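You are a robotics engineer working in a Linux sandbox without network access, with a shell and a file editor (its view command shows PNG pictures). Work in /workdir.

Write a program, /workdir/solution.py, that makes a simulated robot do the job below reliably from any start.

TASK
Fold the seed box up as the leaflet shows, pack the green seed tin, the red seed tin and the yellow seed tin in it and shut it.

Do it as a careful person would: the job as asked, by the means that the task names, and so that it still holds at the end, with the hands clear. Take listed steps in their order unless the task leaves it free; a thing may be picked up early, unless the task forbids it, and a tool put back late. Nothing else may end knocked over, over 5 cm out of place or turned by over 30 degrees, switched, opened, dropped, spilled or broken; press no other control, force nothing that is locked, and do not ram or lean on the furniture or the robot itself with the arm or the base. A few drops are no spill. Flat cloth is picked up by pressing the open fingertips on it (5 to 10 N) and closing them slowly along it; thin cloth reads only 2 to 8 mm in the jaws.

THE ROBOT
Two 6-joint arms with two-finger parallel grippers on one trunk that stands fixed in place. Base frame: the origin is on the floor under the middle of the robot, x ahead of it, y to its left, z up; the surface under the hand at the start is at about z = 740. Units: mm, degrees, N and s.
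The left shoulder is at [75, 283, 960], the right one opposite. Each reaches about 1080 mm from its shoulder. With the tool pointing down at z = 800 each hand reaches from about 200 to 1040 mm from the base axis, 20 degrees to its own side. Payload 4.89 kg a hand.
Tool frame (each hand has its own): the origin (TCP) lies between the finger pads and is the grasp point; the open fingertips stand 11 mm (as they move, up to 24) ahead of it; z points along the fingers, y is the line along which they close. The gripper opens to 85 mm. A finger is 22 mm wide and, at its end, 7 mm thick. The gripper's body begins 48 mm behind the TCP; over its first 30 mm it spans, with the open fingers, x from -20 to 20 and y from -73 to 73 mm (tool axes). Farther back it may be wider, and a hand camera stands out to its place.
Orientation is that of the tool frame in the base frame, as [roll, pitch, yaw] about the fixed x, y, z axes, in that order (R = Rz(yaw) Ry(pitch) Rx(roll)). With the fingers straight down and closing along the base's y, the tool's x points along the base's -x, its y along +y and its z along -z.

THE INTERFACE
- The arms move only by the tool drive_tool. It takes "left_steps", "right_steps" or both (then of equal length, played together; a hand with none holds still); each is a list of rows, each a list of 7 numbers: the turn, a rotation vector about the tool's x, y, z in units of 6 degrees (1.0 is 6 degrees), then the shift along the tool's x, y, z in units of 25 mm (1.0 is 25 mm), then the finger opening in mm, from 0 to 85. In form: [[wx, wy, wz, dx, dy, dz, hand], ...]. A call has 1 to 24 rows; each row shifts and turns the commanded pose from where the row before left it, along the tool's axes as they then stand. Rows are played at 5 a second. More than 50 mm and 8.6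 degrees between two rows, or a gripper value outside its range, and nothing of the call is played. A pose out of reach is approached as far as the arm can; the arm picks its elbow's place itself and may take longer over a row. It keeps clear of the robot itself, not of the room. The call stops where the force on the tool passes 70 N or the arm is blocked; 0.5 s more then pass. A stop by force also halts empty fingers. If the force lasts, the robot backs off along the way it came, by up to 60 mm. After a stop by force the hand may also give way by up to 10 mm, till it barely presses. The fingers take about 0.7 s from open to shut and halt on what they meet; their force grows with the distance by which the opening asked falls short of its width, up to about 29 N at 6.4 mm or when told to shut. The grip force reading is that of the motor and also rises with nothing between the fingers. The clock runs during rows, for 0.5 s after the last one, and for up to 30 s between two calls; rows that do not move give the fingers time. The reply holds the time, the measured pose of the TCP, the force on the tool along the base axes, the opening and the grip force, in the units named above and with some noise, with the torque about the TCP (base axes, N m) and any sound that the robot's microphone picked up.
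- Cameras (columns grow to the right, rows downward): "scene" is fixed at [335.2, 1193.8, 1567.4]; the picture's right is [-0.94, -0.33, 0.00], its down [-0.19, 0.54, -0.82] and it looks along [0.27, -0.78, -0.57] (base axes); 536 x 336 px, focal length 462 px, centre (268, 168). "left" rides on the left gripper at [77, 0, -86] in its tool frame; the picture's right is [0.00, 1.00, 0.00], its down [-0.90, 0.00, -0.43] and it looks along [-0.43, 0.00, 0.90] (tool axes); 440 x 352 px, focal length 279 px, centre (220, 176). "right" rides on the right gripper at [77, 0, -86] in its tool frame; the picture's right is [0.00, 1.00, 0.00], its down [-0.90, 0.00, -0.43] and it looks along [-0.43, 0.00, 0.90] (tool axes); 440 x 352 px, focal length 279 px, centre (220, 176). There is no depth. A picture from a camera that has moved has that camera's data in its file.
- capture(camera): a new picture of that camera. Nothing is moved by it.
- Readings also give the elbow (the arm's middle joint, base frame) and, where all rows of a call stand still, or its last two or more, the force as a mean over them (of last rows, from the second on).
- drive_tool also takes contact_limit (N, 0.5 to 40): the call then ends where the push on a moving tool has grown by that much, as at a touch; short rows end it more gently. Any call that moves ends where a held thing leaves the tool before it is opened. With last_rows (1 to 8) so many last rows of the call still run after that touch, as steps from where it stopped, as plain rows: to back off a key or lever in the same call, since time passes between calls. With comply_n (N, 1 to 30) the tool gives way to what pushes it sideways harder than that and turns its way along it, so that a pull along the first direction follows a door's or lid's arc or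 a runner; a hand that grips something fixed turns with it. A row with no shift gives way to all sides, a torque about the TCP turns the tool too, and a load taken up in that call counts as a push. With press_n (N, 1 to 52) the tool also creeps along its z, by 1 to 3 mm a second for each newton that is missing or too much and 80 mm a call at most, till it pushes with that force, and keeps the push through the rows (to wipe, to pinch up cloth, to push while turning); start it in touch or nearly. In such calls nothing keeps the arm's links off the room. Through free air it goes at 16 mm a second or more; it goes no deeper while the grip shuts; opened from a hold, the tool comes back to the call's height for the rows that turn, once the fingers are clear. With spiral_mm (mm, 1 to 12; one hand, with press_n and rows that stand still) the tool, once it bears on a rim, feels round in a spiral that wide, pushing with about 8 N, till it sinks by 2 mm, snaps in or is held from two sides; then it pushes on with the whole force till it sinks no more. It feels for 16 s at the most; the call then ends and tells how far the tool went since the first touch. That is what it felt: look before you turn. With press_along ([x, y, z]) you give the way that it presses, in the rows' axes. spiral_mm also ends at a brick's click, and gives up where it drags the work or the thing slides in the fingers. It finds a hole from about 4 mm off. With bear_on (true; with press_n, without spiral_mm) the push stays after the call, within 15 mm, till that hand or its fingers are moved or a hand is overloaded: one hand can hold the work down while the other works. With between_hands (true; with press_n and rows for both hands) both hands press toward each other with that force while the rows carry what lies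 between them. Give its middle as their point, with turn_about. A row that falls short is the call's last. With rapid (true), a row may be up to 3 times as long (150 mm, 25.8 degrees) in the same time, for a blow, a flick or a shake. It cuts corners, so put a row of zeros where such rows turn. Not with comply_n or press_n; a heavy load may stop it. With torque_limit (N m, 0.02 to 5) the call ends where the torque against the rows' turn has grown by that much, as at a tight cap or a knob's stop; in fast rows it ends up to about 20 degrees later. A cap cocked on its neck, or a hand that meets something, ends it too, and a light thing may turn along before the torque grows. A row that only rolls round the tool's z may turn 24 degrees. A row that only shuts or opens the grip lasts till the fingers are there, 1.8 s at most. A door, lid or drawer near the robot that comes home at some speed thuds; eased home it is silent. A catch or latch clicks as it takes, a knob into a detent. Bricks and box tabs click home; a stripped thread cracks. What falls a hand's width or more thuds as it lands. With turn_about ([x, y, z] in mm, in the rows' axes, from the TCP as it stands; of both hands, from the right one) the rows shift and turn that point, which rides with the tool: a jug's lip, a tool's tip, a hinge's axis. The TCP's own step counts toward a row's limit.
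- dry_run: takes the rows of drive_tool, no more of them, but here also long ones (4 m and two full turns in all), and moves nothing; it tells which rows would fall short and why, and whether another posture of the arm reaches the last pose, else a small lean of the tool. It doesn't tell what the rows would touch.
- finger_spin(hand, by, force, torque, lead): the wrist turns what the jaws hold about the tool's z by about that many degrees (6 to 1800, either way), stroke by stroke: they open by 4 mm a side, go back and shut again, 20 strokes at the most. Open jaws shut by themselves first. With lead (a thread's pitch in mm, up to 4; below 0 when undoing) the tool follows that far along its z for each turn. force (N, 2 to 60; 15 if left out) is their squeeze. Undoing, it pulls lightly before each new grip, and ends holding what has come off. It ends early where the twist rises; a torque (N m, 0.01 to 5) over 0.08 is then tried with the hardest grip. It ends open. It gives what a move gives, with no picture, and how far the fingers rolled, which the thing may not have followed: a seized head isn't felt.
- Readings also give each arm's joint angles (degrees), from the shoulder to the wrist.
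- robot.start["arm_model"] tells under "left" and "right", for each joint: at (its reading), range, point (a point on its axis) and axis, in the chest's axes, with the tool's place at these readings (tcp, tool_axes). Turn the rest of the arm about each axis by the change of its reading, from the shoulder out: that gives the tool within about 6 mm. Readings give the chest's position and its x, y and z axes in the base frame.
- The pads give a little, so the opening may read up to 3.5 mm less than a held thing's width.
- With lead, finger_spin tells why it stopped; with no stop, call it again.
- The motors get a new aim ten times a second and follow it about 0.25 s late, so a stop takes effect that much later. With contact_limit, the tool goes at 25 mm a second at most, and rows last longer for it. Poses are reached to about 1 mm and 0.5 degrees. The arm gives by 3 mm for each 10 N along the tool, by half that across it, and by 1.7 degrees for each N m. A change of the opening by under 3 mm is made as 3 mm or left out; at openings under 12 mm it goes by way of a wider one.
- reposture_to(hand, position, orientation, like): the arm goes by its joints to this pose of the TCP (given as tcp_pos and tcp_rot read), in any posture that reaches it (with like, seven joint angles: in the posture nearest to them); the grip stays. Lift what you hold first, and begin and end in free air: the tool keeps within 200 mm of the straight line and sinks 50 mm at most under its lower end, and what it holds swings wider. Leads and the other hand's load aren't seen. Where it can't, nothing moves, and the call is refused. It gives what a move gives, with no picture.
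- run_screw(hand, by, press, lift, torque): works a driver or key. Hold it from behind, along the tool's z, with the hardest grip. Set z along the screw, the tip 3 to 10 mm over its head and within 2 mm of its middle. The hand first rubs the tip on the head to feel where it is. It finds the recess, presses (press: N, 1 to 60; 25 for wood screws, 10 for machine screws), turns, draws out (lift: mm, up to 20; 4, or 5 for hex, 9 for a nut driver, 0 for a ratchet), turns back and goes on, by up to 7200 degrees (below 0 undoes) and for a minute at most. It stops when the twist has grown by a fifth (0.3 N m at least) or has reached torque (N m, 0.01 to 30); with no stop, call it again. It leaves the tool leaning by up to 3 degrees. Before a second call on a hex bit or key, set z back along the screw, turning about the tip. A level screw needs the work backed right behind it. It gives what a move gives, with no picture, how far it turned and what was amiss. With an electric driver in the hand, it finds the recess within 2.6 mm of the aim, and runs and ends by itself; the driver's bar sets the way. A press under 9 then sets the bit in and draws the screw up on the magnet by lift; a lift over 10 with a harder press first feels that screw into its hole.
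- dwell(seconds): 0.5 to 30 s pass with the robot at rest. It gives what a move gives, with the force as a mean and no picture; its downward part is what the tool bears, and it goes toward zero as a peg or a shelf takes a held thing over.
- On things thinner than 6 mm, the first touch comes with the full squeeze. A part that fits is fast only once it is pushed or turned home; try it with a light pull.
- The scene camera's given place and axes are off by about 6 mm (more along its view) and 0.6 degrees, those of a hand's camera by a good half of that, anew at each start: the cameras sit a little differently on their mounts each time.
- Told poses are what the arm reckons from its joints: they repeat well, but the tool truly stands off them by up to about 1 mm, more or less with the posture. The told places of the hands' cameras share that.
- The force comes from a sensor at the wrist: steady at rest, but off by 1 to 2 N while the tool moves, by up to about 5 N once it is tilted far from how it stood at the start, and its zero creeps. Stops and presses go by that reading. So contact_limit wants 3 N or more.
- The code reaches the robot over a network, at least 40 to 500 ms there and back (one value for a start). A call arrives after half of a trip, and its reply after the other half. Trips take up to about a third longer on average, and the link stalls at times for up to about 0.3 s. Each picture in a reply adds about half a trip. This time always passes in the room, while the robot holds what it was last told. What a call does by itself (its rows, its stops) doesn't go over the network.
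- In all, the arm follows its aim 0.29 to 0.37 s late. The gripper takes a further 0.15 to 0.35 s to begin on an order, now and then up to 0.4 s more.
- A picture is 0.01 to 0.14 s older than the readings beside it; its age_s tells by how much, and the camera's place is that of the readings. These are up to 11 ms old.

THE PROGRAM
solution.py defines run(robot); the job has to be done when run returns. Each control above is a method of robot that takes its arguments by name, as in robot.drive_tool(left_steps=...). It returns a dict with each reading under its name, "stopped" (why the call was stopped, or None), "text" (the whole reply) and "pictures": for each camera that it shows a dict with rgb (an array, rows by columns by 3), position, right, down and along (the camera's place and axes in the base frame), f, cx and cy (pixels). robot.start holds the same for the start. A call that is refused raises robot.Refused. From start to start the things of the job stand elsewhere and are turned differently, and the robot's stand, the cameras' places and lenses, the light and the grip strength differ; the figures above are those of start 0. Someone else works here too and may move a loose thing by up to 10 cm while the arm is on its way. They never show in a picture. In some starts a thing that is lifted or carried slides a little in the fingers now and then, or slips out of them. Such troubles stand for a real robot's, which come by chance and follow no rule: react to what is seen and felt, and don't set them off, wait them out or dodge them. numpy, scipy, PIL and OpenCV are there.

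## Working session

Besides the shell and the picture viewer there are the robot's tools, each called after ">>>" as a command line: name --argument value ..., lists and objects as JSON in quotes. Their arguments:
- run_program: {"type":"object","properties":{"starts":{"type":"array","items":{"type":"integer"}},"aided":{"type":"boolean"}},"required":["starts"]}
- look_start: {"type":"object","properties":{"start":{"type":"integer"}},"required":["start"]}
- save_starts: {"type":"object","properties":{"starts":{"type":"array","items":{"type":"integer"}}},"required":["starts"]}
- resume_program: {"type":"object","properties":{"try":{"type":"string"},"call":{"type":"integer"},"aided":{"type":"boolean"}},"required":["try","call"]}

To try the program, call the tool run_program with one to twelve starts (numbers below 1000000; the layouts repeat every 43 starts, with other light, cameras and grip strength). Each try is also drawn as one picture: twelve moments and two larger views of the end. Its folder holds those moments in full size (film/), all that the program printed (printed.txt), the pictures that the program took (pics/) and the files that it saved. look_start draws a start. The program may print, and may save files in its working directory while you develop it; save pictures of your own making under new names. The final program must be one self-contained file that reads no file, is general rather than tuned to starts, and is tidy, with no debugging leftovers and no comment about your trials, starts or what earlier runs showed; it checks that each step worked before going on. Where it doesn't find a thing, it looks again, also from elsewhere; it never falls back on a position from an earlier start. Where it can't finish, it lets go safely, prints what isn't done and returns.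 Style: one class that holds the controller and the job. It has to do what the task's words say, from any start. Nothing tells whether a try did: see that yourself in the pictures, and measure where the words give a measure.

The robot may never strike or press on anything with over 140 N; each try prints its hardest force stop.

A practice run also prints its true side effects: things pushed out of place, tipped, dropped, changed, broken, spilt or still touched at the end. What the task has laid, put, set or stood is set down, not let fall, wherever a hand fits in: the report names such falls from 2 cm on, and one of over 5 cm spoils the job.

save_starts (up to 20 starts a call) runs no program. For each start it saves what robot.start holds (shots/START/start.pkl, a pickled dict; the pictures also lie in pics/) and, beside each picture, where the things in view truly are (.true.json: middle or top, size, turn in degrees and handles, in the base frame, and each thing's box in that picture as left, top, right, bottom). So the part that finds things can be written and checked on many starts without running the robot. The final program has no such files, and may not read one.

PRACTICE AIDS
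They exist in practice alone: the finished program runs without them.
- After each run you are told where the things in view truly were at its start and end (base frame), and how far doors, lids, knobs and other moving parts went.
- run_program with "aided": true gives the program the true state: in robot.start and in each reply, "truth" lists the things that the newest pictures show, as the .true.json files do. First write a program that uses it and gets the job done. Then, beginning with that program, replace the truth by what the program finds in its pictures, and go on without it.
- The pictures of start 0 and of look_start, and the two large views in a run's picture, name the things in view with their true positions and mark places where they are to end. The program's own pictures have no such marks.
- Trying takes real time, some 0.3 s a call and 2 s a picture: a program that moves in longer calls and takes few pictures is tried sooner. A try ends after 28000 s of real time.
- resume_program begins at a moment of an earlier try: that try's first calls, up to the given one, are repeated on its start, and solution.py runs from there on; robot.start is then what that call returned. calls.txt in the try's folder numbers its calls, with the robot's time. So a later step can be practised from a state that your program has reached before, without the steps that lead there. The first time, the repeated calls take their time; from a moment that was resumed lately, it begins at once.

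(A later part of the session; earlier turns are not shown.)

```bash
cd /workdir; sed -n 272,352p src/d_job.py; cat tools/ed.py tools/build.sh
```

```text
            return True
        self.go(hand, self.shifted(hand, -15 * inward), self.shifted(hand, 20 * Z - 15 * inward))
        return False

    def swing(self, hand, name, along, length, radius, peak, turn):
        """Lifts a panel by the friction on its edge and swings it about its crease to the peak angle.

        Returns the poses on that arc by angle, or None if the edge was missed."""
        _, crease, outward, _ = PANELS[name]
        outward = vec(*outward, 0)
        pivot = vec(*crease, 0) * abs(outward) + along * abs(np.cross(outward, Z))
        touch = (-11 * np.sign(turn[:, 0] @ outward), -5 * np.sign(np.round(turn[2, 1], 1)))

        def arc(angle, beyond=0):
            face = outward * (radius * cos(angle) + 1.5 * sin(angle)) + Z * (radius * sin(angle) - 1.5 * cos(angle))
            return self.pose(pivot + 1.5 * Z + face + beyond * outward, turn, touch=touch)

        if self.folds[name] < 15:
            if not self.catch_edge(hand, pivot + length * outward, outward, turn, touch, 20):
                return None
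            out = about(Z, self.box[2]) @ outward
            rise = [self.shifted(hand, length * (out * (cos(a) - 1) + Z * sin(a))) for a in np.linspace(3, 39, 13)]
            self.press(hand, rise, 20, -out * cos(12) - Z * sin(12))
        else:
            self.travel(hand, arc(8, 25))
            self.go(hand, *(arc(a) for a in (8, 25, 40)), step=8)
        self.go(hand, *(arc(a) for a in np.linspace(58, peak, int(peak / 13))))
        self.go(hand, self.shifted(hand, arc(peak)[0] - self.measured(hand)[0]))
        return arc

    def back_off(self, hand, arc, peak, rest):
        self.release(hand)
        self.go(hand, *(arc(a) for a in np.linspace(peak, rest - 15, 5)[1:]), arc(rest - 15, 15))

    def fold_side(self, flank):
        name = f"{flank} side"
        arc = self.swing("left", name, 25, 51, 38, 150, down(-20))
        if arc:
            self.back_off("left", arc, 150, 80)
            self.folds[name] = 80
        return self.measure(self.look("left", 170), name, self.folds[name]) > 65

    def fold_sides(self):
        self.pin("right", vec(0, -25, CARD), 30, 45, 170)
        for flank in FLANKS:
            self.repeat(f"the {flank} side doesn't stay up", self.fold_side, flank)

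    def fold_back_ear(self, flank):
        """Sweeps a back ear inward and pinches it flat on its side, so that it stays clear of the back wall."""
        su, turn = FLANKS[flank], down(-20, -90)

        def sweep(angle, opening=0):
            point = vec(su * (98 - 40 * sin(angle)), 88.3 + 40 * cos(angle), 10)
            return self.pose(point + su * U * (opening / 2 + 3) * (opening > 0), turn, opening)

        def astride(opening, outer):
            return self.pose((su * (outer - opening / 2), 55, 10), turn, opening)

        self.travel("left", sweep(-40))
        self.go("left", *(sweep(a) for a in np.linspace(-25, 60, 7)))
        self.go("left", *(sweep(60, w) for w in (20, 35, 50, 65, 65)), *(sweep(a, 65) for a in np.linspace(70, 135, 7)))
        self.go("left", *(astride(w, 101) for w in (40, 30, 20, 12)), *[astride(0, 94)] * 4)
        pinched = 7 < self.opening("left") < 14
        self.go("left", *(astride(w, 104) for w in (25, 40, 40)), self.pose((su * 84, 75, 70), turn, 40))
        if pinched:
            self.folds[f"{flank} back ear"] = 95
        return pinched

    def fold_front_ear(self, flank):
        """Sweeps a front ear inward so far that it springs back to a little short of square."""
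        su, name, turn = FLANKS[flank], f"{flank} front ear", down(20, tilt=10 * (flank == "far"))

        def sweep(angle):
            return self.pose((su * (96.5 - 42 * sin(angle)), -88.3 - 42 * cos(angle), 12), turn)

        self.travel("right", sweep(-45))
        self.go("right", *(sweep(a) for a in np.linspace(-35, 128, 12)))
        self.go("right", *(sweep(a) for a in (100, 72, 45)))
        self.folds[name] = 73
        return self.measure(self.look("right", -110), name, 73) > 45

def sub(path,*pairs):
    s=open(path).read()
    for a,b in pairs:
        assert s.count(a)==1,(path,a,s.count(a))
        s=s.replace(a,b)
    open(path,'w').write(s)
def between(path,a,b,new):
    s=open(path).read(); i=s.index(a); k=s.index(b,i); open(path,'w').write(s[:i]+new+s[k:])
A,B,C,D=('/workdir/src/'+x+'.py' for x in('a_head','b_ctrl','c_vision','d_job'))
#!/bin/bash
# build.sh [dev]  -> solution.py
cd /workdir
{ cat src/a_head.py; echo; cat src/b_ctrl.py | sed '1{/^$/d}'; } > /dev/null
cat src/a_head.py src/b_ctrl.py <(echo) src/c_vision.py src/d_job.py > tmp/final.py
cp tmp/final.py solution.py
if [ "$1" = dev ]; then
cat >> solution.py <<EOT


def run(robot):
    import sys
    sys.path.insert(0, "/workdir/tools")
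    import hook
    hook.run(SeedBoxJob, robot, globals(), ${2:-})
EOT
fi
python3 -c "import ast;ast.parse(open('/workdir/solution.py').read())"
```

```bash
cd /workdir; cat tools/hook.py tools/mock.py; cat tools/off.py
```

```text
"""dev logging around the job class"""
import glob, inspect, os, pickle, time, traceback, copy
import numpy as np
from boxm import true_frame
np.set_printoptions(precision=1, suppress=True, linewidth=200)
SKIP = {'call', 'drive', 'go', '<genexpr>', 'wrapper', 'run', 'repeat', '<module>', 'snap', '<listcomp>', '<lambda>'}
AB = lambda n: ''.join(w[0] for w in n.split()).upper()
def f(a): return '(' + ','.join(f'{x:.0f}' if abs(x) > 99 else f'{x:.1f}' for x in a) + ')'
def run(Job, robot, G, stop=None, script=None):
    LOG = open('log.txt', 'w', buffering=1); t0 = time.time()
    def log(*a): print(*a, file=LOG)
    class Dev(Job):
        truth = {}; ttins = []; n = 0; last_ang = {}; done = []
        def take(s, r):
            t = r.get('truth')
            if t:
                t = t['things'] if isinstance(t, dict) else t
                s.truth = {x['name'].replace('seed box ', ''): x for x in t}
                s.ttins = [x for x in t if x['name'] == 'seed tin']
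        def where(s):
            st = [x for x in inspect.stack(0) if x.filename.endswith('solution.py') and x.function not in SKIP]
            return '<'.join(x.function for x in st[:2])
        def tb(s):
            try: return np.array(true_frame(s.truth))
            except Exception: return None
        def angs(s):
            cur = {AB(n): x['now'] for n, x in s.truth.items() if 'now' in x}
            ch = {k: v for k, v in cur.items() if abs(v - s.last_ang.get(k, 0)) > 1.5}
            s.last_ang = {**s.last_ang, **ch}
            out = ' '.join(f'{k}={v:.0f}' for k, v in sorted(ch.items()))
            tb = s.tb()
            if tb is not None and (getattr(s, 'last_tb', None) is None or np.abs((tb - s.last_tb) * (1, 1, 3)).max() > 1):
                s.last_tb = tb; out += f' BOX({tb[0]:.1f},{tb[1]:.1f},{tb[2]:.1f})'
            b = s.truth.get('seed box')
            if b and b.get('tilt', 0) > 1: out += f" tilt{b['tilt']}"
            return out
        def call(s, control, **a):
            r = Job.call(s, control, **a); s.n += 1; s.take(r)
            out = f"{s.n} {s.now['clock']:.0f} {s.where()}"
            if control == 'capture': out += ' CAP ' + a['camera']
            else:
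                opt = ''.join(f' {k[:5]}={a[k]}' for k in ('press_n', 'contact_limit') if k in a)
                out += opt
                for h in ('left', 'right'):
                    F = np.array(s.now[h + '_contact_force'])
                    if h + '_steps' in a:
                        e = s.measured(h)[0] - s.aims[h][0]
                        tip = s.fingertip(h) if s.box is not None else s.measured(h)[0]
                        out += f" |{h[0]}{len(a[h + '_steps'])} {f(tip)} w{s.opening(h):.1f}"
                        if np.abs(e).max() > 1.5: out += f' e{f(e)}'
                        if np.abs(F).max() > 3: out += f' F{f(F)}'
                    elif np.abs(F).max() > 5: out += f' |{h[0]} F{f(F)}'
                extra = [l[:110] for l in r['text'].split('\n') if l and not l.startswith(('clock', 'left_', 'right_', 'chest', 'stops so', 'left joints', 'right joints'))]
                if extra or r['stopped']: out += f" >> {r['stopped']!r:.40} {extra}"
            log(out, s.angs())
            return r
        def snap(s, hand):
            v = Job.snap(s, hand); v.n = s.n
            pickle.dump(dict(state=s.state(), truth=s.truth, ttins=s.ttins, hand=hand, where=s.where()), open(f'v{s.n:03d}.pkl', 'wb'))
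            return v
        def fit_box(s, views, box, hinges=(), mounts=(), **k):
            fit = Job.fit_box(s, views, box, hinges, mounts, **k); tb = s.tb()
            log(f"      fit {f(fit.box)} m{fit.matched} s{fit.share:.2f}" + (f' err{f(fit.box - tb)}' if tb is not None else '')
                + ''.join(f' {h}={fit.folds[h]:.0f}' for h in hinges) + ''.join(f' {h}{np.round(fit.mounts[h], 2).tolist()}' for h in mounts))
            return fit
        def likeliest(s, view, options):
            o = Job.likeliest(s, view, options); log('      likeliest', options.index(o), list(o.values())); return o
        def find_tin(s, view, colour, *a, **k):
            t = Job.find_tin(s, view, colour, *a, **k)
            if t and (t.whole or a):
                near = min(s.ttins, key=lambda x: np.linalg.norm(np.array(x['centre'][:2]) - t.at), default=None)
                log(f"      tin {colour} {f(t.at)} {t.turn:.0f} {f(t.size)} {'whole' if t.whole else 'part'}" + (f" err{f(t.at - near['centre'][:2])} {(t.turn - near['yaw'] + 90) % 180 - 90:.0f}" if near else ''))
            return t
        def state(s):
            return copy.deepcopy({k: v for k, v in s.__dict__.items() if k not in ('robot',) and not callable(v)} | {'now': {k: v for k, v in s.now.items() if k != 'pictures'}})
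        def repeat(s, what, action, *a, **k):
            def wrapper(*a):
                s.mark(action.__name__ + ''.join('_' + str(x) for x in a))
                ok = action(*a); log(f'   == {action.__name__}{a} -> {ok}')
                if not ok: print(f"{s.n} retry {action.__name__}{a}")
                return ok
            return Job.repeat(s, what, wrapper, *a, **k)
        def mark(s, name):
            pickle.dump(dict(s.state(), mark=name), open(f's{s.n:03d}_{name}.pkl', 'wb'))
            log(f'## {s.n} {name} real {time.time() - t0:.0f}s')
    job = Dev(robot); job.take(robot.start)
    resumed = None
    if robot.start['clock'] > 0:
        best = []
        for p in glob.glob('/workdir/runs/*/s[0-9]*.pkl'):
            st = pickle.load(open(p, 'rb'))
            if abs(st['now']['clock'] - robot.start['clock']) < 0.35 and all(np.allclose(st['now'][h + '_tcp_pos'], robot.start[h + '_tcp_pos'], atol=0.6) for h in ('left', 'right')):
                best.append((p.split('/')[-2], -os.path.getmtime(p), p, st))
        _, _, p, st = sorted(best, key=lambda x: (-int(x[0][:3]), -x[1]))[0]
        resumed = st.pop('mark'); job.__dict__.update(st); job.take(robot.start); print('resumed', p)
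    names = [s for s in G.get('DEV_STEPS', ('survey', 'set_out', 'fold_sides', 'fold_ears', 'fold_front', 'fold_lid_flaps', 'fold_back_wall', 'pack', 'shut'))]
    if script:
        exec(open(script).read(), dict(G, job=job, log=log, f=f))
        return
    for name in names:
        def step(name=name, real=getattr(job, name)):
            if name in job.done: return
            job.mark(name); real(); job.done = job.done + [name]
            print(f"{name} ok: call {job.n}, {job.now['clock']:.0f}s, real {time.time() - t0:.0f}s")
            if name == stop: raise SystemExit
        setattr(job, name, step)
    try: job.run()
    except SystemExit: pass
    except Exception: print(traceback.format_exc()[-1200:])
    if job.truth: print(' '.join(f"{AB(n)}={x['now']:.0f}" for n, x in sorted(job.truth.items()) if 'now' in x))
"""kinematic mock: catches python errors, reach and hand-hand gaps"""
import sys, pickle, json, inspect, collections
sys.path.insert(0,'/workdir/tools')
import numpy as np
from types import SimpleNamespace as NS
from scipy.spatial.transform import Rotation as Rot
import model
G={}; exec(compile(open('/workdir/tmp/final.py').read(),'solution.py','exec'),G)
Job=G['SeedBoxJob']
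lay=json.load(open('/workdir/tmp/lay.json'))
class Robot:
    class Refused(Exception): pass
    def __init__(s,n):
        s.start=pickle.load(open(f'/workdir/shots/{n}/start.pkl','rb'))
        s.P={h:[np.array(s.start[h+'_tcp_pos']),Rot.from_euler('xyz',s.start[h+'_tcp_rot'],degrees=True).as_matrix(),85.] for h in('left','right')}
        s.sunk={}; s.t=0; s.worst=collections.OrderedDict(); s.calls=0; s.time=collections.Counter()
    def where(s):
        return [x.function for x in inspect.stack(0) if x.filename=='solution.py' and x.function not in('call','drive','go','travel','press','<genexpr>','repeat','release','run','bear_down','land')]
    def reply(s,F={}):
        r=dict(clock=s.t,stopped=None,text='')
        for h,(p,R,g) in s.P.items():
            r[h+'_tcp_pos']=p.tolist(); r[h+'_tcp_rot']=Rot.from_matrix(R).as_euler('xyz',degrees=True).tolist(); r[h+'_grip_width']=g; r[h+'_contact_force']=F.get(h,np.zeros(3)).tolist()
        return r
    def dwell(s,seconds): s.t+=seconds; return s.reply()
    def drive_tool(s,**k):
        hs=[h for h in s.P if h+'_steps' in k]; n=len(k[hs[0]+'_steps']); assert 1<=n<=24
        for h in hs:
            if 'press_n' not in k: s.P[h][0]=s.P[h][0]+s.sunk.pop(h,0)
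        W=s.where(); w=W[0]; s.calls+=1; dt=0.9
        for i in range(n):
            for h in hs:
                row=np.array(k[h+'_steps'][i]); p,R,g=s.P[h]
                assert np.linalg.norm(row[:3])*6<=8.6 and np.linalg.norm(row[3:6])*25<=50 and 0<=row[6]<=85,(w,row)
                g=row[6]
                if g==0: g={'fold_back_ear':9.3,'roll_inner_wall':9.3,'lift_lid':3,'pack_tin':54}.get(w,0)
                s.P[h]=[p+R@row[3:6]*25,R@Rot.from_rotvec(np.radians(row[:3]*6)).as_matrix(),g]
            dt+=max(0.2,np.linalg.norm(row[3:6]) if 'contact_limit' in k else 0)
            c=model.check(s.P['left'],s.P['right']); key='<'.join(W[:2])
            o=s.worst.setdefault(key,dict(gap=999,ml=999,mr=999,low=999,jl=0,jr=0))
            for q in('gap','ml','mr','low'): o[q]=min(o[q],c[q])
            for q in('jl','jr'): o[q]=max(o[q],c[q],key=abs)
        s.t+=dt; s.time[W[-1]]+=dt
        F={hs[0]:-k['press_n']*(s.P[hs[0]][1]@k['press_along'])} if 'press_n' in k else {}
        r=s.reply(F)
        if F:
            d=-F[hs[0]]/k['press_n']; s.sunk[hs[0]]=d*k['press_n']*(0.28+0.25*abs(d[2]))
        return r
def go(n,verbose):
    L=lay[str(n)]; r=Robot(n)
    class M(Job):
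        pics=0
        def snap(s,h): s.pics+=1; return NS(hand=h)
        def find_bench(s,v): s.bench_front,s.bench_end=L['front'],L['end']; return True
        def search_box(s,*a): return np.array(L['box'])
        def locate(s,*a): return True
        def agreement(s,*a): return 0
        def seat_tabs(s): Job.seat_tabs(s); return True
        def fit_box(s,views,box,*a,**k): return NS(box=box,folds=s.folds,mounts=s.mounts,share=1,good=True,matched=99)
        def likeliest(s,v,o): return o[0]
        def find_tin(s,v,c,base=0):
            if base: 
                u,vv,t=G['SLOTS'][c]; return NS(colour=c,at=s.world((u,vv,0))[:2],turn=t+s.box[2],whole=True)
            t=L['things'][G['COLOURS'].index(c)]
            return s.tins.get(c) or NS(colour=c,at=np.array(t[1:3]),turn=G['wrap'](t[3],180),whole=True)
        def slide_tin(s,c,*a,**k):
            p=s.tins[c].at; Job.slide_tin(s,c,*a,**k); print('   slide',c,p,'->',s.tins[c].at)
    j=M(r); j.run()
    print(n,'front',L['front'],'station',j.station,'calls',r.calls,'pics',j.pics,f't {r.t:.0f}',{k:int(v) for k,v in r.time.items()} if verbose>1 else '')
    for k,o in r.worst.items():
        if verbose>1 or o['gap']<15 or min(o['ml'],o['mr'])<8 or o['low']<40: print('   ',k,{a:int(b) for a,b in o.items()})
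for a in sys.argv[2:]: go(int(a),int(sys.argv[1]))
"""offline access to the views of a dev run"""
import sys, glob, pickle, json, os
sys.path.insert(0,'/workdir/tools')
import numpy as np, cv2
from PIL import Image
from boxm import true_frame
np.set_printoptions(precision=2,suppress=True,linewidth=200)
G={}; exec(compile(open('/workdir/tmp/final.py').read(),'solution.py','exec'),G); Job=G['SeedBoxJob']
def calls(run): return sorted(int(os.path.basename(p)[1:4]) for p in glob.glob(f'/workdir/runs/{run}/v[0-9]*.pkl'))
def load(run,n):
    d=pickle.load(open(f'/workdir/runs/{run}/v{n:03d}.pkl','rb')); h=d['hand']
    C=calls(run); p=sorted(glob.glob(f'/workdir/runs/{run}/pics/*.json'))[C.index(n)-len(C)][:-5]; pic=json.load(open(p+'.json')); pic['rgb']=np.array(Image.open(p+'.png').convert('RGB'))
    j=Job.__new__(Job); j.__dict__.update(d['state']); j.call=lambda *a,**k:{'pictures':{h:pic}}
    v=j.snap(h); v.rgb=pic['rgb']; v.where=d['where']; v.n=n; v.ttins=d['ttins']; v.truth=d['truth']
    try: v.tb=np.array(true_frame(d['truth']))
    except Exception: v.tb=None
    ren=lambda k:k.replace('left','near').replace('right','far').replace('lid wing','wing').replace('lid flap','flap')
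    v.tf={ren(k):x['now'] for k,x in d['truth'].items() if 'now' in x}
    return j,v
def draw(j,v,box=None,folds=None,scale=2,gain=8):
    box=j.box if box is None else box; folds=j.folds if folds is None else folds
    im=cv2.resize(v.rgb,None,fx=scale,fy=scale,interpolation=cv2.INTER_CUBIC); placed=j.place_panels(box,folds)
    m=cv2.resize((~v.clear).astype(np.uint8),None,fx=scale,fy=scale,interpolation=cv2.INTER_NEAREST)>0; im[m]=im[m]*0.7+np.array([0,0,50])
    P=lambda p:tuple(int(round(c)) for c in (np.clip(p,-5e3,5e3)+0.5)*scale-0.5)
    for name,(R,t) in placed.items():
        pts=np.array([(u,w,3) for u,w in G['PANELS'][name][3]])@R.T+t; px,dep=j.project(v,pts)
        if dep.min()>20:
            for a,b in zip(px,np.roll(px,-1,0)): cv2.line(im,P(a),P(b),(0,255,255),1)
    tr=j.trace_edges(v,placed,6)
    if tr:
        for nm,sp,nr,px in zip(tr.names,tr.spots,tr.normals,tr.pixels):
            R,t=placed[nm]; q=j.project(v,R@sp+t)[0]; r=(px-q)@nr
            cv2.line(im,P(q),P(q+nr*r*gain),(255,0,0),1); cv2.circle(im,P(px),1,(255,255,0),-1)
    cv2.putText(im,f'{v.n} {v.hand} {v.where}',(4,14),0,0.5,(255,255,0),1)
    return im
def sheet(ims,cols=2,out='/workdir/tmp/m.png'):
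    while len(ims)%cols: ims.append(0*ims[0])
    Image.fromarray(np.vstack([np.hstack(ims[i:i+cols]) for i in range(0,len(ims),cols)])).save(out)
```

```bash
cd /workdir; ls runs | tail -12; ls runs/030_start18 | head -60; sed -n '/fold_sides/,$p' runs/030_start18/log.txt | cut -c1-230 | tail -60
```

```text
022_start10
023_start10
024_start10
025_start10
026_start10
027_start10
028_start10
028_start18
029_start10
030_start10
030_start11
030_start18
calls.txt
film
film.png
log.txt
pics
printed.txt
s000_survey.pkl
s003_set_out.pkl
s078_fold_sides.pkl
s084_fold_side_near.pkl
s093_fold_side_far.pkl
s102_fold_back_ear_near.pkl
s102_fold_ears.pkl
solution.py
v002.pkl
v003.pkl
v005.pkl
v012.pkl
v017.pkl
v019.pkl
v021.pkl
v023.pkl
v026.pkl
v033.pkl
v038.pkl
v040.pkl
v042.pkl
v045.pkl
v052.pkl
v057.pkl
v059.pkl
v061.pkl
v064.pkl
v067.pkl
v069.pkl
v071.pkl
v074.pkl
v076.pkl
v078.pkl
v084.pkl
v093.pkl
v102.pkl
## 78 fold_sides real 223s
79 145 travel<pin |l5 (-0.2,171,176) w0.0 
80 149 travel<pin |r14 (0.4,-24.7,63.2) w0.0 
81 152 land<pin conta=6 |r7 (-0.7,-25.6,7.7) w0.0 
82 154 press<bear_down press=45 |r6 (-1.9,-26.0,2.7) w0.0 e(-1.9,-1.4,-3.8) F(-1.6,5.4,45.3) 
83 156 travel<look |l2 (-0.0,170,175) w0.0 |r F(-1.4,5.1,45.5) 
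84 156 look<pin CAP left 
      fit (766,89.2,-1.9) m59 s0.97 err(1.2,1.7,-1.0)
      fit (766,89.2,-1.9) m59 s0.97 err(1.2,1.7,-1.0)
## 84 fold_side_near real 243s
85 160 travel<catch_edge |l15 (-168,19.3,13.1) w0.0 |r F(-1.1,5.3,45.7) 
86 161 catch_edge<swing |l3 (-166,20.1,0.2) w0.0 |r F(-1.1,5.3,45.2) 
87 163 press<catch_edge press=20 |l8 (-155,21.1,-1.0) w0.0 e(3.6,0.7,-1.7) F(-17.7,4.6,1.8) |r F(6.2,2.5,44.5)  BOX(768.6,85.8,-1.8)
88 166 press<swing press=20 |l13 (-142,21.4,33.6) w0.0 e(-3.4,1.2,0.8) F(-13.9,3.8,5.1) |r F(7.1,2.8,44.5) LS=42
89 169 swing<fold_side |l11 (-77.2,20.3,26.9) w0.0 e(-1.7,0.1,3.4) F(-5.3,-0.2,8.8) |r F(6.5,3.1,44.1) LBE=-7 LFE=-7 LS=139
90 170 swing<fold_side |l1 (-75.6,20.2,24.9) w0.0 e(-1.9,0.1,4.7) F(-7.3,0.0,11.6) |r F(7.0,2.6,44.4) LBE=-16 LFE=-16 LS=143
91 172 back_off<fold_side |l5 (-141,20.6,36.5) w0.0 |r F(6.3,2.4,44.6) LBE=-3 LFE=-3 LS=74
92 176 travel<look |l15 (-1.1,170,175) w0.0 |r F(5.9,2.8,44.9) 
93 176 look<fold_side CAP left 
      fit (770,87.7,-2.8) m63 s0.91 err(0.8,2.0,-1.0)
      fit (770,87.7,-2.8) m64 s0.94 err(0.8,2.0,-1.0)
      likeliest 0 [80]
      fit (770,87.3,-2.8) m64 s0.93 err(0.9,1.5,-1.0) near side=77
   == fold_side('near',) -> True
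## 93 fold_side_far real 288s
94 180 travel<catch_edge |l15 (168,20.7,11.1) w0.0 |r F(5.3,2.5,44.8) 
95 181 catch_edge<swing |l2 (167,19.7,1.6) w0.0 |r F(5.4,2.1,45.2) 
96 183 press<catch_edge press=20 |l8 (155,21.6,3.8) w0.0 e(-4.5,1.6,3.1) F(19.2,-0.3,-0.5) |r F(-1.2,0.7,46.4) RS=2 BOX(766.1,85.7,-1.3)
97 186 press<swing press=20 |l13 (139,21.3,37.3) w0.0 e(1.8,1.1,4.5) F(13.6,1.2,5.0) |r F(-2.1,0.5,46.0) RS=45
98 189 swing<fold_side |l11 (77.4,20.9,27.7) w0.0 e(1.8,0.6,4.2) F(6.9,1.2,5.9) |r F(-2.7,0.5,46.3) RBE=-4 RFE=-4 RS=137
99 190 swing<fold_side |l1 (75.7,20.7,25.8) w0.0 e(1.9,1.0,6.4) F(6.2,1.7,10.2) |r F(-2.2,0.6,45.9) RBE=-11 RFE=-11 RS=141
100 192 back_off<fold_side |l5 (139,19.7,37.2) w0.0 |r F(-3.3,0.6,46.5) RBE=-0 RFE=-0 RS=73
101 196 travel<look |l15 (-0.9,170,174) w0.0 |r F(-2.4,0.2,46.3) 
102 196 look<fold_side CAP left 
      fit (771,85.2,-1.1) m50 s0.89 err(5.3,-0.6,-0.0)
      fit (771,85.2,-1.1) m50 s0.89 err(5.3,-0.6,-0.0)
      likeliest 0 [80]
      fit (768,86.9,-1.9) m52 s0.91 err(1.9,1.1,-0.8) far side=77
   == fold_side('far',) -> True
## 102 fold_ears real 332s
## 102 fold_back_ear_near real 332s
103 198 travel<fold_back_ear |l8 (-124,120,43.1) w0.0 e(0.1,0.7,33.1) F(-1.6,1.0,4.8) |r F(-2.7,-0.4,6.5) >> 'stopped in row 8 (left hand): the force ['stopped in row 8 (left hand): the force on the tool passed its limit at 70 N (
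104 200 let_go |l3 (-124,120,44.8) w11.6 e(-0.2,0.2,2.0) F(-0.5,1.0,4.0) |r F(-0.5,1.5,5.2) LBE=-0 LS=80
105 202 let_go |l2 (-124,143,108) w11.9 |r F(-1.4,1.2,5.6) LBE=-2 LS=74
106 204 release<let_go |r6 (3.0,-24.2,42.7) w0.0 e(3.0,-1.3,23.1) 
107 206 let_go |r3 (3.0,-24.0,42.6) w11.9 
108 207 let_go |r2 (2.8,-60.7,102) w11.9 
```

```bash
cd /workdir; cat exp/e12.py; cat tools/prims.py | head -120
```

```text
import sys; sys.path.insert(0,'/workdir/tools')
from prims import *
H=A(0,91.4,1.5)
def lidp(th,L,r):
    d=lambda a:A(0,cos(a),sin(a))
    return H+51*d(th)+r*d(th+L)+1.5*d(th+L-90)
def run(robot):
    d=P(robot); W=d.W; d.frame(716,15,0); d.sync()
    d.watch=('LLW','RLW','LF','L','BW','LBE')
    R=rz(-90)@D; c=A(0,315.6,1.5); e=A(0,1,0); r=32; cp=(-11,0)
    pt=lambda a:c+e*(r*cos(a)+1.5*sin(a))+Z*(r*sin(a)-1.5*cos(a))
    d.path(left=[d.C(pt(a),R,cp) for a in np.linspace(75,165,8)],quiet=True)
    d.path(left=[d.C(pt(165),R,cp)]*8,press_n=15,along=[0,0,-1],bear_on=True,quiet=True); d.dwell(8); d.resync('left')
    d.path(left=[d.C(pt(a),R,cp) for a in np.linspace(165,80,5)[1:]]+[d.C(pt(80)+e*15+Z*50,R,cp)],tag='off'); d.aim['left']=d.pose('left')
    d.release('right',100)
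    d.hold('right',0,5,rx(20)@D,30); d.sync()
    R=rx(-20)@rz(-90)@D; d.watch=('LBE','RBE','LS','RS','WT')
    for su in (-1,1):
        Hh=A(su*96.5,88.3,10); pt=lambda a,w:W(Hh+40*A(-su*sin(a),cos(a),0)+A(su*(w/2+3)*(w>0),0,0),R,w)
        p=pt(35,0)
        d.path(left=[(p[0]+Z*80,R,0),p,pt(60,0)],tag='ear')
        d.path(left=[pt(60,w) for w in (20,35,50,65,65)],tag='open')
        d.path(left=[pt(a,65) for a in np.linspace(60,135,8)],tag='round')
        d.path(left=[W([su*(99-w/2),55,10],R,w) for w in (40,30,20,12)]+[W([su*93.5,55,10],R,0)]*15,tag='pinch')
        d.path(left=[W([su*(101-w/2),55,10],R,w) for w in (25,40,40)]+[W([su*81,75,70],R,40),W([su*81,90,100],R,40)],tag='off')
    d.release('right',40); d.watch=('LLW','RLW','LF','L','BW','LBE','RBE')
    d.hold('right',30,30,rx(33)@D,30); d.sync()
    g=A(-91.5,235,12); R0=rx(-40)@rz(-90)@D
    d.path(left=[W(g+Z*80,R0,40),W(g,R0,40)])
    d.path(left=[W(g,R0,0)]*5,tag='pinch')
    at=lambda a,w=0:W(H+rx(a)@(g-H),rx(a)@R0,w)
    for a0,a1 in ((0,30),(30,60),(60,90)):
        d.path(left=[at(a) for a in np.linspace(a0,a1,7)[1:]],tag='lift')
    d.dwell(5)
    d.path(left=[at(a) for a in np.linspace(90,55,7)[1:]],tag='lower')
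    p,R,_=at(55,40)
    d.path(left=[(p,R,40)]*3+[(p-R[:,2]*75,R,40)],tag='let go'); d.cap('left'); d.sync()
    R=rx(-50)@D; cp=(0,-7)
    d.path(left=[W([0,260,260],rx(-10)@D),W([0,340,200],rx(-30)@D),d.C(lidp(25,0,150),R,cp)],tag='behind'); d.cap('left')
    for seg in (((35,0),(50,0),(65,0)),((80,3),(90,8)),((91,20),(91,35))):
        d.path(left=[d.C(lidp(*x,135),R,cp) for x in seg],step=12,tag='raise')
    p,Rr=d.pose('right'); d.resync('right')
    d.path(right=[(p+Z*3,Rr,0),W([30,-30,65],Rr),W([30,-130,100],Rr),W([0,-200,80],rx(20)@D)],tag='out'); d.aim['right']=d.pose('right')
    d.cap('right')
    for L,l in ((45,-45),(55,-40),(65,-35),(72,-30),(78,-27),(84,-25),(90,-25)):
        d.path(left=d.C(lidp(91,L,135),rx(l)@D,cp),step=5,contact_limit=10,tag=f'shut {L}')
    d.path(left=[d.C(lidp(91,90,135),rx(l)@D,cp)]*8,press_n=15,along=[0,0,-1],tag='press')
    d.cap('right')
    d.release('left',120); d.cap('left'); d.dwell(5); d.cap('right')
from dev import *
from boxm import *
Z=A(0,0,1)
def other(h): return 'left' if h=='right' else 'right'
sin=lambda a:np.sin(np.radians(a)); cos=lambda a:np.cos(np.radians(a))
class P(Dev):
    def sync(s):
        if 'seed box' in s.truth: s.frame(*true_frame(s.truth))
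    def resync(s,h,f0=0):
        p,R=s.pose(h); F=np.array(s.now[h+'_contact_force'])-f0
        s.aim[h]=(p-F*A(.33,.33,.25),R)
    def C(s,p,R,c,g=0):
        return s.W(np.array(p,float)-R@A(c[0],c[1],0),R,g)
    def at(s,h,c):
        return s.tip(h)+s.B.T@s.pose(h)[1]@A(c[0],c[1],0)
    def up(s,h,z=90):
        p,R=s.aim[h]; s.path(**{h:(p+Z*max(0,z-s.tip(h)[2]),R,s.g[h])},quiet=True); 
    def hold(s,h,u,v,R,n=40,z=3):
        s.path(**{h:[s.W([u,v,80],R),s.W([u,v,z+4],R)]},quiet=True)
        s.path(**{h:[s.W([u,v,z+2],R)]*6},press_n=n,along=[0,0,-1],bear_on=True,tag='hold')
    def release(s,h,z=90):
        p,R=s.pose(h); F=np.array(s.now[h+'_contact_force'])
        s.resync(h); s.path(**{h:[(p+Z*2,R,0),(p+Z*z,R,0)]},quiet=True); s.aim[h]=s.pose(h)
    def lift(s,h,c,e,L,R,cp,N=20,top=36):
        """c hinge point, e outward; cp contact point of the tip"""
        c=A(*c,0); e=A(*e,0)
        s.path(**{h:[s.C(c+e*(L+8)+Z*70,R,cp),s.C(c+e*(L+8)+Z*8,R,cp),s.C(c+e*(L+6)-Z*1.0,R,cp)]},tag='down')
        s.path(**{h:[s.C(c+e*(L-2)-Z*1.0,R,cp)]*7},press_n=N,along=-e,tag='edge')
        t=s.at(h,cp)
        s.path(**{h:[s.C(t+L*(e*(cos(a)-1)+Z*sin(a)),R,cp) for a in np.linspace(0,top,13)[1:]]},press_n=N,along=-e*cos(12)-Z*sin(12),tag='lift')
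        s.resync(h)
    def fold(s,h,c,e,L,R,peak,N=20):
        sx=np.sign(-R[:,0]@A(*e,0)); sy=-np.sign(R[2,1])
        cp=(11*sx,5*sy)
        s.lift(h,c,e,L,R,cp,N)
        s.sync(); c=A(*c,1.5); e=A(*e,0); r=L-13
        pt=lambda a:c+e*(r*cos(a)+1.5*sin(a))+Z*(r*sin(a)-1.5*cos(a))
        s.path(**{h:[s.C(pt(a),R,cp) for a in np.linspace(55,peak,12)]},tag='fold')
        for k in range(2):
            err=pt(peak)-s.at(h,cp); p,Ra=s.aim[h]
            s.path(**{h:(p+s.B@err,Ra,0)},tag='fix')
        s.path(**{h:[s.C(pt(a),R,cp) for a in np.linspace(peak,80,5)[1:]]+[s.C(pt(80)+e*15,R,cp),s.C(pt(80)+e*15+Z*50,R,cp)]},tag='off')
        s.aim[h]=s.pose(h)
    def ear(s,h,su,sv,R,peak=122,r=42,z=12):
        H=A(su*96.5,sv*88.3,z); pt=lambda a:H+r*A(-su*sin(a),sv*cos(a),0)
        s.path(**{h:[s.W(H+A(su*58,sv*35,70),R),s.W(H+A(su*58,sv*35,0),R)]+[s.W(pt(a),R) for a in np.linspace(-35,peak,12)]},tag='ear')
        s.path(**{h:[s.W(pt(a),R) for a in np.linspace(peak,45,4)[1:]]+[s.W(pt(45)+Z*70,R)]},tag='off')
```

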